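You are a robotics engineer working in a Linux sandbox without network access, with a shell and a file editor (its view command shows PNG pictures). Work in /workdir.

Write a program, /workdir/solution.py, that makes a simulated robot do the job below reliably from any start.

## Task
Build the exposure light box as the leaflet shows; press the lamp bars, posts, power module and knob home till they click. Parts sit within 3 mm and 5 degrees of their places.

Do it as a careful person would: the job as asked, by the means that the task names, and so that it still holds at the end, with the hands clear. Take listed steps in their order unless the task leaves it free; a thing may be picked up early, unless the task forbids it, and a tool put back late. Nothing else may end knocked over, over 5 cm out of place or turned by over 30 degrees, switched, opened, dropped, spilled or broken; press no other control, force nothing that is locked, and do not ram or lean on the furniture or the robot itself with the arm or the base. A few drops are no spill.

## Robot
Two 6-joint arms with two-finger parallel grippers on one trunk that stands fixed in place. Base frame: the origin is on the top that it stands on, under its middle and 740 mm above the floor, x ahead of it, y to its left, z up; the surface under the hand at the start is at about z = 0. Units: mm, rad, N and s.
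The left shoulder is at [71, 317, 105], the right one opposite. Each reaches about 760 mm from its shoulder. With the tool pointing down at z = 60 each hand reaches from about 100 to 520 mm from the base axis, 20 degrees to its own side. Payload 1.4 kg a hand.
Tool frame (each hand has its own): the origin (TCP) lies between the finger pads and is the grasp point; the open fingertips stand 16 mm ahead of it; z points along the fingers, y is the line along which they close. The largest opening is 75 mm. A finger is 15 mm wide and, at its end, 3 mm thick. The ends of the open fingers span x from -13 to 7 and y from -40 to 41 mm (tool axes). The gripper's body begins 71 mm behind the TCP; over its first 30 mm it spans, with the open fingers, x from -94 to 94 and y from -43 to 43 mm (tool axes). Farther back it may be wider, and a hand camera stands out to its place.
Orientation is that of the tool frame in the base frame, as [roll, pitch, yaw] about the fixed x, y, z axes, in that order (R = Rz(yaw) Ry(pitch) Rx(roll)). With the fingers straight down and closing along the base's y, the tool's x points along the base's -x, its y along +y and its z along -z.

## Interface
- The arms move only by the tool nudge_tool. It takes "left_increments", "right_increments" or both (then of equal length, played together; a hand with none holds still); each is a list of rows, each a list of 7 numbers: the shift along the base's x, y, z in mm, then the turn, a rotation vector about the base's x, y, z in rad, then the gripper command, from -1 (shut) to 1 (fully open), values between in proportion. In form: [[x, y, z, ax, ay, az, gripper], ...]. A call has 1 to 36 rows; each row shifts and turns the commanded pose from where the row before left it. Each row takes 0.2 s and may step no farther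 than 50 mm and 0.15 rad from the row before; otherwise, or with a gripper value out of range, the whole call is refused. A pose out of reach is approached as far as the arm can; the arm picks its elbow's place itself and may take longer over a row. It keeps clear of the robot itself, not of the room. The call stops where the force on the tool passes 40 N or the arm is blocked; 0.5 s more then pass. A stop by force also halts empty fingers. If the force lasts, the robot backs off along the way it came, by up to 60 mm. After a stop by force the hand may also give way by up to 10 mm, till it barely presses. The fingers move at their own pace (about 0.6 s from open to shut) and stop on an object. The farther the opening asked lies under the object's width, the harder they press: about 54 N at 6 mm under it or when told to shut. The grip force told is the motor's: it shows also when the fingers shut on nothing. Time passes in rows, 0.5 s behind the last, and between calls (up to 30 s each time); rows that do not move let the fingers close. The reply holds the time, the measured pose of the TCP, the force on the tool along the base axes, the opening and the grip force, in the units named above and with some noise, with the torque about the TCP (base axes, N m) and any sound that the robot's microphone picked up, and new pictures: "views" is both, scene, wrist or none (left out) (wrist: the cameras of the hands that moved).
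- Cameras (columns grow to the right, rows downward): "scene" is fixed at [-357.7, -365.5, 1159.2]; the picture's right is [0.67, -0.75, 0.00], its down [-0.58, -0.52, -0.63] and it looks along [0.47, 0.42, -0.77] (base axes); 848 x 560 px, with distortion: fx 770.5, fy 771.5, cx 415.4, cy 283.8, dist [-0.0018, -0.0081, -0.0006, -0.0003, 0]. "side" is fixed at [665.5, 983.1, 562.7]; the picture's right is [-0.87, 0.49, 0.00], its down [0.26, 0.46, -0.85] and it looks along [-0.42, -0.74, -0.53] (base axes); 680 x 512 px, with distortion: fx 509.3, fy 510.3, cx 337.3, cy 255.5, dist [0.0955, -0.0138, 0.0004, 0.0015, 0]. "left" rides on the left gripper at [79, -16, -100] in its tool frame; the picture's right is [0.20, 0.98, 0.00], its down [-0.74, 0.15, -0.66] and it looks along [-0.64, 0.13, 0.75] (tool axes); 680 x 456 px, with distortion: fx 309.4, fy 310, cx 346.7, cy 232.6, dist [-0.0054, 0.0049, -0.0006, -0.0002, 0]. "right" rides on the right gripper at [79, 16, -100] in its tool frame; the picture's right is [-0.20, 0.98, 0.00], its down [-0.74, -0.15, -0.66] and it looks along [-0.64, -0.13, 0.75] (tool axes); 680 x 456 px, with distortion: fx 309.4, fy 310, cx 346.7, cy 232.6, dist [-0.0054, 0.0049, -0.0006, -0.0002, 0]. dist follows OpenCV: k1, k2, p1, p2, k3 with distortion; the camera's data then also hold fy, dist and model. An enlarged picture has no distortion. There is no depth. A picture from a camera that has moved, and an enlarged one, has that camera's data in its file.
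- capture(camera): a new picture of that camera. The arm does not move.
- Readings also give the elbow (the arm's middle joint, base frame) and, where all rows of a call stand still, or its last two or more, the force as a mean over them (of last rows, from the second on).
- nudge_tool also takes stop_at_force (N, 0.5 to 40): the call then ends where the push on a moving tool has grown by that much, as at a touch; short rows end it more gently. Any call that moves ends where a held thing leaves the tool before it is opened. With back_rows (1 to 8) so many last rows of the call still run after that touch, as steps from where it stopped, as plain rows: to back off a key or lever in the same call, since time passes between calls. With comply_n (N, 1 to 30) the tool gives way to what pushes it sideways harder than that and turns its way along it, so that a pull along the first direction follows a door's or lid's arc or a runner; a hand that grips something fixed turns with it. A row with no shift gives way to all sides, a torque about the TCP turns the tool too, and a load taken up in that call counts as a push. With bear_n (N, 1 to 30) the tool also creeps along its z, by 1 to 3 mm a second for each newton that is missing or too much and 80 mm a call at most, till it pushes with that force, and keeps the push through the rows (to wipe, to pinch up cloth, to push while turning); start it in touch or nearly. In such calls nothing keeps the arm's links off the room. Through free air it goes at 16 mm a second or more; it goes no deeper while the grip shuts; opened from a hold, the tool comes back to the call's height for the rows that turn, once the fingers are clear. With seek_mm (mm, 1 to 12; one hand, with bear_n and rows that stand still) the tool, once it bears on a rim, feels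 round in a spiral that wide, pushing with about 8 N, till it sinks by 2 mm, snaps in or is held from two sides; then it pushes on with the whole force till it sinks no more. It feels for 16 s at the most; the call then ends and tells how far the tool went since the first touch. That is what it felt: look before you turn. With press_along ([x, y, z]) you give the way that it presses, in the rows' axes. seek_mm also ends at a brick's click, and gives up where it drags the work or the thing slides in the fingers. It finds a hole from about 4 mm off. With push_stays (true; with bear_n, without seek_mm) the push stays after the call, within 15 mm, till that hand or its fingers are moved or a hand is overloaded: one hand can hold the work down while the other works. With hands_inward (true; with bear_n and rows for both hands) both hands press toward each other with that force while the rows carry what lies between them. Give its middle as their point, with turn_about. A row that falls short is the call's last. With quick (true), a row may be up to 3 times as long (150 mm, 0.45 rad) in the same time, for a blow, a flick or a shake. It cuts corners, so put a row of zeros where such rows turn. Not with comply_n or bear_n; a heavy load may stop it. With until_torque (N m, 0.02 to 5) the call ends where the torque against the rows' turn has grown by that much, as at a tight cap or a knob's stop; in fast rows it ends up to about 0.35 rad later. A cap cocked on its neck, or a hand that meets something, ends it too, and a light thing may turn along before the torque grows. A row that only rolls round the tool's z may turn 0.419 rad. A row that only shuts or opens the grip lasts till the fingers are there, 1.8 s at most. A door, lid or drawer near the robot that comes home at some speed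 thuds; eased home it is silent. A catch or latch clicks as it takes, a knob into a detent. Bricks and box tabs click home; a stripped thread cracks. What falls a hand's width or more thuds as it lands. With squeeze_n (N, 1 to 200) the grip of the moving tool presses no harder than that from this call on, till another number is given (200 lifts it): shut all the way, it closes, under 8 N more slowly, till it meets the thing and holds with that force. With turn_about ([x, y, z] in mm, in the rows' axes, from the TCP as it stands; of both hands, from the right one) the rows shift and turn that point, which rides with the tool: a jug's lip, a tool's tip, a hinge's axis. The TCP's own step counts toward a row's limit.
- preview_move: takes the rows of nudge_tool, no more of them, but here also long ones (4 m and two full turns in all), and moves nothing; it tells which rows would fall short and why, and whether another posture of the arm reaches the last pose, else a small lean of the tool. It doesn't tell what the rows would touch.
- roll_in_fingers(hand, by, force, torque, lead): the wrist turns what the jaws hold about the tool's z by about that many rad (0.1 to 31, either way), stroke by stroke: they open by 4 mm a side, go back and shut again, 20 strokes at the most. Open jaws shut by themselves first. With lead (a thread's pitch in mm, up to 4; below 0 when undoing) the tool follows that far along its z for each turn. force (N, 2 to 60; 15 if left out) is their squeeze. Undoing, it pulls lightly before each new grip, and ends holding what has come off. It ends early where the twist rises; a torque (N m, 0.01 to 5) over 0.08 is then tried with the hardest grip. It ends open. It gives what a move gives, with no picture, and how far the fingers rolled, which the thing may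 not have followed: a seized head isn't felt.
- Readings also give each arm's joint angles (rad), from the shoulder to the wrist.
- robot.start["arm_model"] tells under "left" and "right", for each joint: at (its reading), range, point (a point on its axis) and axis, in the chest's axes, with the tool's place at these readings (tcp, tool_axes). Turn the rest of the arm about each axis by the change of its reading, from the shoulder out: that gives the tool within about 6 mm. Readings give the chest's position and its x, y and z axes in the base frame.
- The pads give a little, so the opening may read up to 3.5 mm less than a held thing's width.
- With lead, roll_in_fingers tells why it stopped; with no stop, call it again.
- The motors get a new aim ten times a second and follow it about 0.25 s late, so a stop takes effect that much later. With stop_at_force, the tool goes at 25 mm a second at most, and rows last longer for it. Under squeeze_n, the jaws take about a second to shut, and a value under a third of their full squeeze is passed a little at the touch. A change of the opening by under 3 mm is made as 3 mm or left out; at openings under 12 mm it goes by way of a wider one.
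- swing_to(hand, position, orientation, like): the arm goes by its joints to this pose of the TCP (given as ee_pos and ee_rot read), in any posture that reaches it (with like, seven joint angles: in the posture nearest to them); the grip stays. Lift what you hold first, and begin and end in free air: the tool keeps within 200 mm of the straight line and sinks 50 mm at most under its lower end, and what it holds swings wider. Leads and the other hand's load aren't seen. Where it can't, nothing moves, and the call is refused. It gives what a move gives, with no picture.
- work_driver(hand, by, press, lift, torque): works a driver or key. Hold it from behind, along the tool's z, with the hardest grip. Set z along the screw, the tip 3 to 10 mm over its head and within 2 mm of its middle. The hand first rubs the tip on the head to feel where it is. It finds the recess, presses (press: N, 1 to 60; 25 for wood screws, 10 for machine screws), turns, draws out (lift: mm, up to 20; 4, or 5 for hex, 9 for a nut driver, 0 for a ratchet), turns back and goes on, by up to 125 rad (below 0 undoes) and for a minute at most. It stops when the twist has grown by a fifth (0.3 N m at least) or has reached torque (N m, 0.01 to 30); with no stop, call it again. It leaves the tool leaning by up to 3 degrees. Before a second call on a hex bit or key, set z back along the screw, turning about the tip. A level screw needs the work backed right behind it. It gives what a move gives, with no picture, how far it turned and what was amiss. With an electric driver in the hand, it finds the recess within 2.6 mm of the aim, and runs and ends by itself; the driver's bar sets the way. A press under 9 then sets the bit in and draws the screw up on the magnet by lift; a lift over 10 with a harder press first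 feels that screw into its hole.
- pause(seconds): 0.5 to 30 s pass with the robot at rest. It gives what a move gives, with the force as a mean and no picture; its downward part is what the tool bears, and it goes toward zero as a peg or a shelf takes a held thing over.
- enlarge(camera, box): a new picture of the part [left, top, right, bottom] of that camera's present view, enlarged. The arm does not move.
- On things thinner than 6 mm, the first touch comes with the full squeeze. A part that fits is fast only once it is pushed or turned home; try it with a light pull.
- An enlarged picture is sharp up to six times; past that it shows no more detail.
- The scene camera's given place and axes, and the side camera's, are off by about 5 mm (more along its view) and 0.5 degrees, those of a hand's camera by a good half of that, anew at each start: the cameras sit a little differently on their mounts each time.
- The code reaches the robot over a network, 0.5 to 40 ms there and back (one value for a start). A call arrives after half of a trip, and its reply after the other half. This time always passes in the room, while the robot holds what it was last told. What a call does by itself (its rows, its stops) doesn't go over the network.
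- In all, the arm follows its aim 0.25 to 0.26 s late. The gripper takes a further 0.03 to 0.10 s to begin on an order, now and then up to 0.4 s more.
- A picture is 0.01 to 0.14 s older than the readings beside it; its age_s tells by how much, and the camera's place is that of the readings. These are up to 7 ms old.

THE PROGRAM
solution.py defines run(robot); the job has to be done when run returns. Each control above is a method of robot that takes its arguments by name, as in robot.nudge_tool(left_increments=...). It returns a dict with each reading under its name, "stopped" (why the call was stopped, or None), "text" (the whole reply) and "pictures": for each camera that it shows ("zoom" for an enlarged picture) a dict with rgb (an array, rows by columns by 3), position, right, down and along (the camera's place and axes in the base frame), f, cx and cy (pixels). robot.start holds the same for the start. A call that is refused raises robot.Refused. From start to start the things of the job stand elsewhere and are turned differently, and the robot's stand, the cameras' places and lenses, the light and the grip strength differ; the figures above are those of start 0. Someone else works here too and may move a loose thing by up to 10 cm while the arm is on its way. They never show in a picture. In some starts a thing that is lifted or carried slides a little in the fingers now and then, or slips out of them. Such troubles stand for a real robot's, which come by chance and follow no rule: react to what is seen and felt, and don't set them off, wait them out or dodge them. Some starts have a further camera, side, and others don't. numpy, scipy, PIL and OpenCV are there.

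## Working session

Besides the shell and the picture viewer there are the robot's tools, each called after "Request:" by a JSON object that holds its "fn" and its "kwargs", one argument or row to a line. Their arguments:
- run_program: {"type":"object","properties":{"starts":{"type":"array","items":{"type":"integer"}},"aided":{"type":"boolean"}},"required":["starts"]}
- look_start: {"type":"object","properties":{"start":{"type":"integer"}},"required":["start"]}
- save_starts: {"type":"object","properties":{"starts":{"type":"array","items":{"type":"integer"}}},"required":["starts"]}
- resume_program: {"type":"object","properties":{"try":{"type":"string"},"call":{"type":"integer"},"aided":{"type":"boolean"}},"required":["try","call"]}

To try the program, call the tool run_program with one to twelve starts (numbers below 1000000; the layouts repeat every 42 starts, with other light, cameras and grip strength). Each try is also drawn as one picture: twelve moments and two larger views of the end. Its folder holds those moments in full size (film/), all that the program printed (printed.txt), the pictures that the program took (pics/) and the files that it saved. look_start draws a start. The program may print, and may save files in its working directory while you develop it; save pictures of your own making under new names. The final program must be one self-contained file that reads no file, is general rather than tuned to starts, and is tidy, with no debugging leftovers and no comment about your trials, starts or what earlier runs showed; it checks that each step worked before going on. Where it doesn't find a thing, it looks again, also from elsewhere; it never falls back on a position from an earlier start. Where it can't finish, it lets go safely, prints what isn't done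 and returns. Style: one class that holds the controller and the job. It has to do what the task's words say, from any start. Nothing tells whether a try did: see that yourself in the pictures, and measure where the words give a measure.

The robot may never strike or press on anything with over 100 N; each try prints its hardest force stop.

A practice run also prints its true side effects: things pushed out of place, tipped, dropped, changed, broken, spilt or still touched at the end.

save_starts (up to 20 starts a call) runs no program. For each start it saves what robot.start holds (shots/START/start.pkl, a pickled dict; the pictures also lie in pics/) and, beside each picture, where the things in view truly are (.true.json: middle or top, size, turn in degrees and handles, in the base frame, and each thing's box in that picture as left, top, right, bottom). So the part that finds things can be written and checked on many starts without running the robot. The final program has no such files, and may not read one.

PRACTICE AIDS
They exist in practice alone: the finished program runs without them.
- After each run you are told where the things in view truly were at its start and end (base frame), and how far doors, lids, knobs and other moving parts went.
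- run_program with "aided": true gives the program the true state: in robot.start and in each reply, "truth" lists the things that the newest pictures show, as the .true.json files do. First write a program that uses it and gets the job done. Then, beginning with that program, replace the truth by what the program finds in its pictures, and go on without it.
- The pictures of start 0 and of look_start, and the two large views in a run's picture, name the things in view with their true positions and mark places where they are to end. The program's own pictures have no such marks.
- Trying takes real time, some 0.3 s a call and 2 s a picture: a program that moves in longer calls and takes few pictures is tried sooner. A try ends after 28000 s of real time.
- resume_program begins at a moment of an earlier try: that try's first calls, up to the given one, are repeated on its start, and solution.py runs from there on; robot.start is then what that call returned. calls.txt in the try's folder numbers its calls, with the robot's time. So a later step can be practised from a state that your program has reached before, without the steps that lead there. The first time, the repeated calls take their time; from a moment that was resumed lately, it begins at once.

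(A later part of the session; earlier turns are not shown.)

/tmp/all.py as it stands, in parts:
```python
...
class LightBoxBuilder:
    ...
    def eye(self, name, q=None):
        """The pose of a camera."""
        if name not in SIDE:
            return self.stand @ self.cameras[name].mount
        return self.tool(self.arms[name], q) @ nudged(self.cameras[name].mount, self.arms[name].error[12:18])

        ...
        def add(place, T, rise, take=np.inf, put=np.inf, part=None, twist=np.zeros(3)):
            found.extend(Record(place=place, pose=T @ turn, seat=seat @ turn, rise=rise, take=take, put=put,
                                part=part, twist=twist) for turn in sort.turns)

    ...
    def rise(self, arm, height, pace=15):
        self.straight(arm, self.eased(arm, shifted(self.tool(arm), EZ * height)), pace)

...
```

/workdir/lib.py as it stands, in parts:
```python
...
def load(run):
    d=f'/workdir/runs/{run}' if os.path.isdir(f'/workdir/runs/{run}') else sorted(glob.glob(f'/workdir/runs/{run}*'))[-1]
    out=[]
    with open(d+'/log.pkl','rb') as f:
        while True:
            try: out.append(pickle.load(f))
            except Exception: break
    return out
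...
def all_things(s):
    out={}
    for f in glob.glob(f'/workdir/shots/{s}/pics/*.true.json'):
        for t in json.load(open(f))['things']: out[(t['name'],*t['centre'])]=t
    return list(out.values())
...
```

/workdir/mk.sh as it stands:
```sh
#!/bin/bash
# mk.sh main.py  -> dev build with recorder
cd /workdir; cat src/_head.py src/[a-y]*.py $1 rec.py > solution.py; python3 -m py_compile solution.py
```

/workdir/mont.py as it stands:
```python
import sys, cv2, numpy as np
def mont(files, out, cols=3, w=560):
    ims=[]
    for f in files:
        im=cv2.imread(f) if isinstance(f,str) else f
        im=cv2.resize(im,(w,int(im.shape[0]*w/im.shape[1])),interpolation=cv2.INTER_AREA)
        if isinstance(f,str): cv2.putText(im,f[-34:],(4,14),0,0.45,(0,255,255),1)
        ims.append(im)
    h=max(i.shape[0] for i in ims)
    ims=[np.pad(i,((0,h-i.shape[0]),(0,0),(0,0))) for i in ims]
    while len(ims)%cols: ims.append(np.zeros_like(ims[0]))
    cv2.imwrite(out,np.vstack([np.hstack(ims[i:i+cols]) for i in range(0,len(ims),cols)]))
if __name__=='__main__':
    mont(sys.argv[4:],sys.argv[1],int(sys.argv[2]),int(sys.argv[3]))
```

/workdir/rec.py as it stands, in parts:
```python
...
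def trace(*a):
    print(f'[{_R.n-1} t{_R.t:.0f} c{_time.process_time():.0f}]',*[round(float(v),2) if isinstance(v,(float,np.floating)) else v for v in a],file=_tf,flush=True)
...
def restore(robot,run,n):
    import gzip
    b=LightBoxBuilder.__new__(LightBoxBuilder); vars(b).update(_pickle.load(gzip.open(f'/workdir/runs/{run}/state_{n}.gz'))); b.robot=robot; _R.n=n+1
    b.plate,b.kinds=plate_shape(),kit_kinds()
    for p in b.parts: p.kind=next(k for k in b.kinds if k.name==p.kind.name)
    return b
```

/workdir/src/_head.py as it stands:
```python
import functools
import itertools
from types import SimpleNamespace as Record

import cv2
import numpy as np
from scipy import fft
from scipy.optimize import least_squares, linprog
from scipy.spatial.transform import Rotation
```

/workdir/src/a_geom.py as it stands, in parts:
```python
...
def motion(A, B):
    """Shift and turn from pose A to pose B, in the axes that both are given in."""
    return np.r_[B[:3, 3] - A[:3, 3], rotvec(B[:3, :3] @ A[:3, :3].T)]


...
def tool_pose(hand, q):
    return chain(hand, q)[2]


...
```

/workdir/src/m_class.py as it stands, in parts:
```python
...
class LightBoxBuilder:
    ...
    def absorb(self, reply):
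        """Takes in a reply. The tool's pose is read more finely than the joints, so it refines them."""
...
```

```bash
cd /workdir && cat runs/016*/trace.txt | sed 's/np.float64//g' | cut -c1-330
```

```text
[120 t207 c1]   settle [ 1.53 -0.26 -1.04 -0.04 -0.29  0.11] 1.9
[121 t209 c1]       [1 1 1 1 1 1] [ 3.06 -0.67 -3.15  7.56 -2.51  7.22]
[121 t209 c1]   settle [ 0.95 -0.77 -0.15  0.06 -0.08  0.31] 1.28
[122 t210 c1]       [1 1 1 0 0 1] [ 0.14  0.44  0.79  0.16 -2.39 -3.65]
[122 t210 c1]   settle [ 0.43  0.41  0.03  0.1  -0.13 -0.29] 0.68
[123 t212 c1]       [1 1 0 0 0 1] [-1.55  0.96 -4.87  0.95  0.41 -3.48]
[123 t212 c1]   settle [-0.72  0.57 -0.17  0.1  -0.04 -0.05] 0.94
[124 t213 c1]       [1 0 1 0 0 0] [-1.87  3.45 -9.55  2.07  2.18  2.97]
[124 t213 c1]   settle [-2.1   0.43 -0.24  0.05 -0.    0.22] 2.16
[125 t215 c1]       [0 1 1 0 0 1] [ 0.62  0.03  3.94 -5.78  1.6  -0.59]
[125 t215 c1]   settle [-0.49 -0.2   0.08  0.01 -0.1  -0.06] 0.55
[126 t216 c1]       [0 1 1 0 0 0] [ 1.32  4.02 -6.05  5.37 -0.15  3.47]
[126 t216 c1]   settle [-0.28 -0.71 -0.04  0.01 -0.14  0.1 ] 0.78
[127 t218 c1]       [1 0 0 0 0 1] [-0.61 -0.28  0.79  0.46 -0.43 -0.5 ]
[127 t218 c1]   settle [ 0.23  0.3  -0.02  0.02 -0.16 -0.06] 0.42
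[128 t219 c1]       [0 0 0 0 0 1] [-0.11 -0.08  1.25 -2.52  0.27  1.67]
[132 t220 c1] hold 15.1 0.91 0.91 [('scene', 211, 0.9, [-0.1, -0.0]), ('left', 172, 0.97, [-0.1, 0.0]), ('side', 161, 0.87, [-0.3, -0.0])] [([0.0, 0.2, -0.0], (0.18)), ([-1.0, -0.1, 0.1], (0.17)), ([-0.0, -0.1, 0.0], (0.28))] moved [0.5, 0.1, 0.1, 0.1, -0.1, -0.0] sd [0.1, 0.1, 0.1, 0.2, 0.1, 0.1] true ([-0.1, 0.1, 1.1], -0.3, 1
[132 t220 c1]   settle [-0.48  0.74  0.01  0.04 -0.1   0.27] 0.93
[133 t222 c1]       [1 1 1 0 0 0] [-1.97  0.41  6.52 -1.05 -0.72  1.25]
[133 t222 c1]   settle [ 1.32  0.76  0.22  0.05 -0.22  0.36] 1.6
[134 t223 c1]       [1 0 1 0 0 1] [-2.38  1.35  4.39 -3.92  0.26 -5.45]
[134 t223 c1]   settle [ 0.28  0.86  0.25  0.04 -0.14 -0.24] 0.98
[135 t225 c1]       [1 1 0 0 0 1] [ 1.99 -4.19 -0.95  1.56 -2.49 -0.91]
[135 t225 c1]   settle [ 0.31 -0.28 -0.25  0.11  0.05 -0.19] 0.54
[136 t226 c1]       [0 1 0 0 0 1] [ 0.21  3.22 -4.9   4.91  3.05 -1.07]
[136 t226 c1]   settle [ 0.24 -0.96 -0.05  0.04 -0.11 -0.01] 1.0
[137 t228 c1]       [1 0 0 0 0 0] [ 1.03  3.33 -5.98  3.25 -1.94  5.57]
[137 t228 c1]   settle [-0.7  -0.02 -0.07  0.08 -0.13  0.51] 0.88
[138 t230 c1]       [0 0 1 0 0 1] [ 3.71  0.4  -6.53 -5.66 -0.83  5.09]
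[138 t230 c1]   settle [-3.4  -1.06 -0.21  0.11  0.1   0.09] 3.57
[139 t231 c1]       [1 1 1 0 0 1] [ 2.28 -0.22 -1.58  2.62  0.66  1.  ]
[139 t231 c1]   settle [ 0.28 -1.01 -0.11  0.08 -0.09 -0.1 ] 1.07
[140 t233 c1]       [1 0 0 0 0 0] [ 2.39  3.2  -3.38  3.9  -0.15  2.66]
[144 t233 c2] hold 15.1 0.9 0.9 [('scene', 210, 0.89, [-0.1, -0.0]), ('left', 173, 0.97, [-0.1, 0.0]), ('side', 162, 0.85, [-0.2, 0.0])] [([-0.0, 0.1, -0.0], (0.18)), ([-0.9, -0.1, 0.1], (0.17)), ([-0.0, -0.1, 0.1], (0.28))] moved [-0.1, 0.1, -0.0, 0.3, 0.1, -0.1] sd [0.1, 0.1, 0.1, 0.2, 0.1, 0.0] true ([0.2, 0.4, 1.5], -0.3, 1)
[144 t233 c2]   settle [ 0.21 -1.01 -0.05  0.04 -0.07  0.22] 1.05
[145 t235 c2]       [1 1 1 0 0 1] [ 0.3  -0.11 -0.89 -2.8   2.13  1.25]
[145 t235 c2]   settle [-1.06 -0.47 -0.07 -0.    0.02  0.08] 1.16
[146 t237 c2]       [1 1 1 0 0 1] [-1.32 -2.4   4.58 -4.92  0.34  1.46]
[146 t237 c2]   settle [-0.23  0.43  0.03 -0.01  0.03  0.21] 0.54
[147 t238 c2]       [1 0 0 0 0 1] [-1.23  2.06 -2.56  2.77 -0.8  -6.29]
[147 t238 c2]   settle [ 0.25  0.64  0.04 -0.   -0.03 -0.44] 0.82
[148 t240 c2]       [1 0 0 0 0 1] [-2.59  0.85 -2.4   1.75  0.34 -3.12]
[148 t240 c2]   settle [-0.1   0.93 -0.   -0.01 -0.03 -0.07] 0.94
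[149 t241 c2]       [1 0 0 0 0 1] [-0.33  3.76 -4.75  2.97 -0.43 -0.07]
[149 t241 c2]   settle [-0.58  0.25  0.03 -0.   -0.08 -0.07] 0.64
[150 t243 c2]       [0 1 1 0 0 0] [ 3.15 -0.57 -3.07 -1.84  0.19  4.01]
[150 t243 c2]   settle [-1.41 -0.94 -0.16  0.01  0.06 -0.01] 1.71
[151 t244 c2]       [1 0 1 0 0 1] [-1.47  2.1   0.34 -5.34  0.5   1.59]
[151 t244 c2]   settle [-1.46  0.54  0.15 -0.01  0.01  0.23] 1.58
[152 t246 c2]       [1 1 1 0 0 0] [ 1.52  1.37  2.58  0.54 -0.61  2.79]
[156 t247 c2] hold 15.1 0.93 0.9 [('scene', 211, 0.92, [-0.1, -0.0]), ('left', 172, 0.97, [-0.1, 0.0]), ('side', 161, 0.89, [-0.3, -0.0])] [([-0.0, 0.1, 0.0], (0.18)), ([-1.0, -0.2, 0.0], (0.17)), ([-0.1, -0.0, 0.0], (0.28))] moved [0.1, 0.1, 0.1, 0.1, -0.0, 0.0] sd [0.1, 0.1, 0.1, 0.2, 0.1, 0.0] true ([-0.1, 0.7, 1.2], -0.2, 1)
[156 t247 c2]   settle [ 0.71 -0.35  0.15  0.01 -0.02  0.15] 0.82
[157 t249 c2]       [0 0 1 0 0 1] [-0.33  4.11 -5.35  4.73  1.85  2.23]
[157 t249 c2]   settle [-0.24 -0.52  0.05 -0.03 -0.02  0.17] 0.6
[158 t250 c2]       [1 0 0 0 0 1] [ 0.82  0.37  1.84  2.53  0.26 -0.16]
[158 t250 c2]   settle [ 1.11 -0.43  0.12 -0.05 -0.13 -0.12] 1.21
[159 t252 c2]       [1 0 1 0 0 0] [ 1.15  0.34 -0.63 -4.49 -1.41  4.94]
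[159 t252 c2]   settle [-1.57 -0.08 -0.01  0.    0.07  0.24] 1.59
[160 t253 c2]       [0 1 1 0 0 1] [ 1.    2.47  2.35 -1.02  0.06  1.42]
[160 t253 c2]   settle [ 0.28 -0.57  0.22 -0.01 -0.07  0.02] 0.68
[161 t255 c2]       [1 1 0 0 0 0] [-1.29  1.97 -3.02  2.86  0.33  4.32]
[161 t255 c2]   settle [ 0.02  0.39  0.   -0.01 -0.01  0.55] 0.68
[162 t256 c2]       [1 0 0 0 0 1] [-0.17  3.29 -3.07 -0.08 -1.21 -1.89]
[162 t256 c2]   settle [-0.49  0.34  0.08  0.01 -0.02  0.01] 0.6
[163 t258 c2]       [0 1 1 0 0 0] [ 3.59  6.93 -8.09  2.12  0.43  5.52]
[163 t258 c2]   settle [-1.7  -1.05  0.08  0.01 -0.02  0.16] 2.01
[164 t259 c2]       [1 1 1 0 0 1] [ 1.36 -1.46  2.02 -3.17 -2.04  5.43]
[168 t260 c3] hold 15.0 0.91 0.9 [('scene', 210, 0.9, [-0.1, -0.0]), ('left', 171, 0.95, [-0.1, 0.0]), ('side', 161, 0.87, [-0.3, -0.0])] [([-0.0, 0.1, -0.0], (0.18)), ([-0.9, 0.0, -0.1], (0.17)), ([-0.1, -0.0, 0.0], (0.28))] moved [-0.1, -0.2, 0.1, 0.1, -0.0, -0.0] sd [0.1, 0.1, 0.1, 0.3, 0.1, 0.1] true ([-0.1, -0.0, 1.3], -0.4
[168 t260 c3]   settle [-0.46 -0.23  0.    0.07  0.06  0.31] 0.61
[169 t262 c3]       [0 0 0 0 0 1] [ 0.31  1.95 -1.69  1.51  1.42 -6.47]
[169 t262 c3]   settle [ 0.07 -0.57  0.03  0.02  0.02 -0.63] 0.86
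[170 t264 c3]       [1 0 0 0 0 1] [-0.33  0.65 -3.27  4.36 -0.04 -0.32]
[170 t264 c3]   settle [ 0.14  0.12 -0.06  0.02 -0.02 -0.12] 0.23
[174 t264 c3] hold 15.0 0.91 0.9 [('scene', 211, 0.91, [-0.0, -0.0]), ('left', 171, 0.97, [-0.1, 0.0]), ('side', 162, 0.86, [-0.3, 0.0])] [([0.0, 0.2, -0.1], (0.18)), ([-1.1, -0.0, -0.1], (0.17)), ([-0.1, -0.1, 0.1], (0.28))] moved [0.2, 0.1, -0.0, 0.2, 0.1, -0.1] sd [0.1, 0.1, 0.1, 0.2, 0.1, 0.0] true ([-0.5, 0.6, 1.7], -0.1, 1
[175 t267 c3] down [-0.3, 0.2, 3.3, 0.1, -0.1, -0.1] [-1.2 -0.3 -0.2]
[176 t268 c3] 2 [-0.2, -0.1, 2.7, 0.1, -0.1, -0.3] [-0.2 -0.2  1.2] [0.02, 0.05, 0.01] [ 3.7   7.66  4.03 -3.59 -6.36  2.99] []
[177 t270 c3] 4 [-0.0, -0.2, 2.4, 0.1, -0.2, -0.2] [ 1.1 -1.3  4.1] [0.09, 0.12, 0.02] [  2.92  16.97   6.14  -2.96 -10.81   0.06] []
[178 t271 c3] 7 [1.2, -0.2, 1.7, -0.1, -0.2, -0.4] [ 1.2 -1.2  7.9] [0.03, 0.03, -0.02] [  1.37  28.01  17.06  -4.82 -23.03   0.68] []
[179 t273 c3] 10 [0.7, -0.5, 1.6, -0.2, -0.3, -0.2] [ 0.5 -0.2  9.3] [0.04, 0.04, -0.04] [  3.73  34.31  26.81  -7.21 -33.51   0.31] []
[180 t274 c3] 13 [1.0, -0.8, 1.4, -0.1, -0.3, -0.2] [ 0.8 -0.3 10.7] [0.09, 0.14, 0.0] [  4.14  50.65  31.26  -4.11 -45.96   0.73] []
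[181 t276 c3] 16 [1.1, -0.8, 1.1, -0.3, -0.3, -0.2] [ 0.3 -0.3 15.4] [-0.03, -0.12, -0.03] [  4.76  66.38  46.9  -11.08 -58.86   0.87] []
[182 t277 c3] 19 [1.2, -0.9, 0.0, -0.1, -0.5, -0.3] [ 1.3 -2.  17.3] [0.14, 0.3, 0.04] [  3.64  78.02  45.3   -0.64 -68.29  -0.37] [('heard', 'snap')]
[183 t279 c3] 22 [1.2, -1.2, -0.3, -0.7, -0.5, -0.2] [-1.1 -0.9 20.1] [0.06, -0.1, -0.08] [  2.85  89.26  67.69 -15.28 -79.3    0.3 ] []
[184 t280 c3] 25 [2.1, -3.3, -1.9, -0.7, -0.6, -0.4] [ 1.6 -1.  21.9] [0.09, 0.12, -0.01] [  0.59 103.17  63.06  -9.28 -90.35  -1.41] []
[185 t282 c3] 28 [1.3, -3.3, -2.0, -1.1, -0.6, -0.3] [-0.9  0.9 25.1] [0.02, -0.18, 0.04] [   2.47  108.91   80.87  -18.85 -101.75   -2.76] []
[186 t284 c3] 31 [2.4, -4.2, -4.9, -1.4, -0.6, -0.5] [ 2.5 -0.1 26.5] [0.0, 0.03, 0.0] [   0.83  118.28   85.2   -18.46 -113.7    -3.1 ] []
[187 t285 c3] 15 [1.2, -1.0, 0.1, -0.5, -0.5, -0.3] [-0.1 -0.7 11.8] [0.03, -0.07, -0.03] [  3.29  53.07  42.88 -12.68 -50.63  -0.7 ] []
[188 t287 c3] 3 [0.1, -0.0, 1.2, -0.1, -0.3, -0.2] [1.5 0.  1.3] [0.03, 0.2, -0.01] [ 2.4   1.87  4.13 -2.27 -4.37 -0.65] []
[189 t288 c3] 0 [0.6, 0.0, 1.4, -0.1, -0.2, -0.3] [ 0.   0.  -0.6] [-0.01, 0.0, -0.03] [ -0.11 -13.03  -3.05  -3.45   6.37  -0.32] []
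[193 t289 c4] hold 15.0 0.93 0.89 [('scene', 154, 0.9, [-0.1, -0.0]), ('left', 149, 0.97, [-0.1, 0.0]), ('side', 112, 0.93, [-0.2, -0.0])] [([-0.1, 0.1, 0.1], (0.18)), ([-0.5, -0.2, 0.2], (0.17)), ([-0.3, -0.0, 0.2], (0.28))] moved [-0.6, 0.2, -0.1, 0.3, 0.2, 0.2] sd [0.1, 0.1, 0.1, 0.3, 0.1, 0.1] true ([0.1, 0.7, 1.3], -0.3, 0)
[193 t289 c4] [-0.0, 0.2, 1.3, 0.1, 0.0, -0.2]
[196 t294 c4] []
[199 t294 c4] [-0.0, 0.3, 1.3, 0.2, 0.0, -0.2] 0.94 ([0.1, 0.8, 1.3], -0.3, 0)
```

```bash
cd /workdir
cat > e7.py <<'EOF'


def run(robot):
    b=restore(robot,'012_start3',119); arm=b.arms['left']; b.rise(arm,30); a0=arm.aim.copy(); k=np.array([1,1,1,1e3,1e3,1e3])
    f=lambda v:' '.join(f'{x:5.2f}' for x in v)
    def go(rows,**how):
        b.absorb(robot.nudge_tool(left_increments=[list(map(float,r))+[-1] for r in rows],**how))
        return np.r_[(arm.read-a0)*1e3,motion(tool_pose('left',a0),arm.read_pose)*k]
    Z=np.zeros(6); e=np.eye(6)
    for name,rows,how in (('zero',[Z],{}),('zero6',[Z]*6,{}),('tiny',[e[2]*.01,-e[2]*.01],{}),('z.3',[e[2]*.3,-e[2]*.3],{}),('z5',[e[2]*5,Z,-e[2]*5],{}),('z5 rest',[e[2]*5,Z,-e[2]*5]+[Z]*5,{}),('z5 slow',[e[2]*5,Z]+[-e[2]*.5]*10,{}),('roll',[e[5]*.02,Z,-e[5]*.02],{}),('z5 saf',[e[2]*5,Z,-e[2]*5],dict(stop_at_force=30))):
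        E=[go(rows,**how) for i in range(10)][1:]
        trace(f'{name:8}','mean',f(np.mean(E,0)[:6]),'| sd',f(np.std(E,0)),'| step',f(np.sqrt(np.mean(np.diff(E,axis=0)**2,0)/2)[6:9]))
EOF
./mk.sh e7.py
```

```text
(no output)
```

Request:
{"fn": "resume_program", "kwargs": {
  "try": "012_start3",
  "call": 119,
  "aided": true
}}

```text
start 3: the program ran to its end; ended at 335 s after 91 calls; force stops 0; side effects: uv lamp0 is still touched; picture: runs/017_start3/film.png
truly, at the start (base frame, mm): short wall middle [184.0, 587.0, 41.0], turned -85.0 degrees; short wall middle [218.0, 590.0, 41.0], turned -85.0 degrees; long wall middle [252.0, 592.0, 41.0], turned -85.0 degrees; long wall middle [286.0, 595.0, 41.0], turned -85.0 degrees; glass top middle [403.0, 605.0, 17.0], turned -85.0 degrees; pressure lid middle [466.0, 63.0, 28.0], turned -85.0 degrees; lamp bar middle [186.0, 16.0, 14.0], turned -142.0 degrees; lamp bar middle [287.0, -52.0, 17.0], turned -169.0 degrees; lamp bar middle [319.0, 56.0, 17.0], turned -85.0 degrees; lamp bar middle [275.0, -197.0, 8.0], turned -33.0 degrees; corner post middle [276.0, -93.0, 52.0], turned -85.0 degrees; corner post middle [330.0, -88.0, 52.0], turned -85.0 degrees; corner post middle [385.0, -84.0, 52.0], turned -85.0 degrees; corner post middle [440.0, -79.0, 52.0], turned -85.0 degrees; power module middle [87.0, 453.0, 12.0], turned 19.0 degrees; timer knob middle [110.0, 111.0, 10.0], turned -24.0 degrees
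truly, at the end (base frame, mm): short wall middle [184.0, 587.0, 41.0], turned -85.0 degrees; short wall middle [218.0, 590.0, 41.0], turned -85.0 degrees; long wall middle [252.0, 592.0, 41.0], turned -85.0 degrees; long wall middle [286.0, 595.0, 41.0], turned -85.0 degrees; glass top middle [403.0, 605.0, 17.0], turned -85.0 degrees; pressure lid middle [466.0, 63.0, 28.0], turned -85.0 degrees; lamp bar middle [440.0, 318.0, 77.0], turned -85.0 degrees; lamp bar middle [287.0, -52.0, 17.0], turned -169.0 degrees; lamp bar middle [319.0, 56.0, 17.0], turned -85.0 degrees; lamp bar middle [275.0, -197.0, 8.0], turned -33.0 degrees; corner post middle [276.0, -93.0, 52.0], turned -85.0 degrees; corner post middle [330.0, -88.0, 52.0], turned -85.0 degrees; corner post middle [385.0, -84.0, 52.0], turned -85.0 degrees; corner post middle [440.0, -79.0, 52.0], turned -85.0 degrees; power module middle [87.0, 453.0, 12.0], turned 19.0 degrees; timer knob middle [110.0, 111.0, 10.0], turned -24.0 degrees
```

```bash
cd /workdir && cat runs/017*/trace.txt | cut -c1-330
```

```text
[130 t215 c1] zero     mean -2.48  2.43 13.98 -8.91  0.22 -4.65 | sd  0.00  0.00  0.00  0.00  0.00  0.00  0.00  0.00  0.00  0.00  0.00  0.00 | step  0.00  0.00  0.00
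[140 t232 c1] zero6    mean -2.48  2.43 13.98 -8.91  0.22 -4.65 | sd  0.00  0.00  0.00  0.00  0.00  0.00  0.00  0.00  0.00  0.00  0.00  0.00 | step  0.00  0.00  0.00
[150 t241 c2] tiny     mean -2.48  2.43 13.98 -8.91  0.22 -4.65 | sd  0.00  0.00  0.00  0.00  0.00  0.00  0.00  0.00  0.00  0.00  0.00  0.00 | step  0.00  0.00  0.00
[160 t250 c2] z.3      mean -3.48  2.67 11.91 -7.41  0.26 -4.52 | sd  0.62  0.79  1.86  0.74  0.07  0.37  0.35  0.25  0.21  0.05  0.63  0.99 | step  0.17  0.12  0.13
[170 t262 c2] z5       mean -4.33  0.42  2.24 -1.94  0.98 -5.88 | sd  1.06  0.62  2.82  1.29  0.44  0.53  0.54  0.39  0.67  0.45  2.44  1.32 | step  0.46  0.39  0.62
[180 t283 c2] z5 rest  mean -3.64 -0.60  3.08 -1.74  1.01 -5.35 | sd  0.58  0.52  2.25  1.23  0.63  0.57  0.34  0.17  0.63  0.77  1.93  0.69 | step  0.38  0.18  0.61
[190 t312 c2] z5 slow  mean -3.29 -1.43  6.35 -2.88  0.84 -5.48 | sd  0.62  0.62  1.91  1.89  0.19  0.59  0.30  0.25  0.48  0.11  1.57  0.03 | step  0.34  0.28  0.45
[200 t324 c2] roll     mean -2.51 -1.01  6.96 -1.60 -0.99 -6.95 | sd  0.75  1.04  3.09  3.17  2.02  2.15  0.36  0.22  0.71  2.14  1.48  1.75 | step  0.35  0.16  0.46
[210 t335 c2] z5 saf   mean -1.33  1.03  0.49  2.62 -1.05 -2.13 | sd  0.77  0.48  1.93  1.10  0.54  0.51  0.49  0.25  0.47  0.54  1.83  0.81 | step  0.38  0.26  0.48
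```

```bash
cd /workdir && python3 -c "
from lib import *
seen=set()
for t in all_things(3):
    if t['name'] not in seen and t['tilt']==0: seen.add(t['name']); print(t)
print([t for t in load('016')[-1][3]['truth'] if 'bar' in t['name']][0])
"; ls runs/016_start3/pics | tail -8; python3 mont.py m1.png 3 600 $(ls runs/016_start3/pics/*.png | tail -9)
```

```text
{'name': 'short wall', 'centre': [184.0, 587.0, 41.0], 'size': [150.0, 4.0, 59.0], 'yaw': -85.0, 'tilt': 0, 'foot_top_z': [11.0, 70.0]}
{'name': 'long wall', 'centre': [252.0, 592.0, 41.0], 'size': [200.0, 4.0, 59.0], 'yaw': -85.0, 'tilt': 0, 'foot_top_z': [11.0, 70.0]}
{'name': 'glass top', 'centre': [403.0, 605.0, 17.0], 'size': [230.0, 180.0, 16.0], 'yaw': -85.0, 'tilt': 0, 'foot_top_z': [9.0, 25.0], 'box': [520, 71, 695, 292]}
{'name': 'pressure lid', 'centre': [466.0, 63.0, 28.0], 'size': [189.0, 139.0, 38.0], 'yaw': -85.0, 'tilt': 0, 'foot_top_z': [9.0, 47.0], 'box': [-3, 47, 167, 245]}
{'name': 'lamp bar', 'centre': [287.0, -52.0, 17.0], 'size': [150.0, 16.0, 16.0], 'yaw': -169.0, 'tilt': 0, 'foot_top_z': [9.0, 25.0]}
{'name': 'corner post', 'centre': [276.0, -93.0, 52.0], 'size': [20.0, 20.0, 81.0], 'yaw': -85.0, 'tilt': 0, 'foot_top_z': [11.0, 92.0]}
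{'name': 'power module', 'centre': [87.0, 453.0, 12.0], 'size': [70.0, 28.0, 24.0], 'yaw': 19.0, 'tilt': 0, 'foot_top_z': [0.0, 24.0]}
{'name': 'timer knob', 'centre': [110.0, 111.0, 10.0], 'size': [30.0, 30.0, 20.0], 'yaw': -24.0, 'tilt': 0, 'foot_top_z': [0.0, 20.0]}
{'name': 'lamp bar', 'centre': [437.0, 317.0, 36.0], 'size': [150.0, 16.0, 16.0], 'yaw': -85.0, 'tilt': 0, 'foot_top_z': [28.0, 44.0]}
223_zoom.json
223_zoom.png
227_zoom.json
227_zoom.png
228_zoom.json
228_zoom.png
229_zoom.json
229_zoom.png
```

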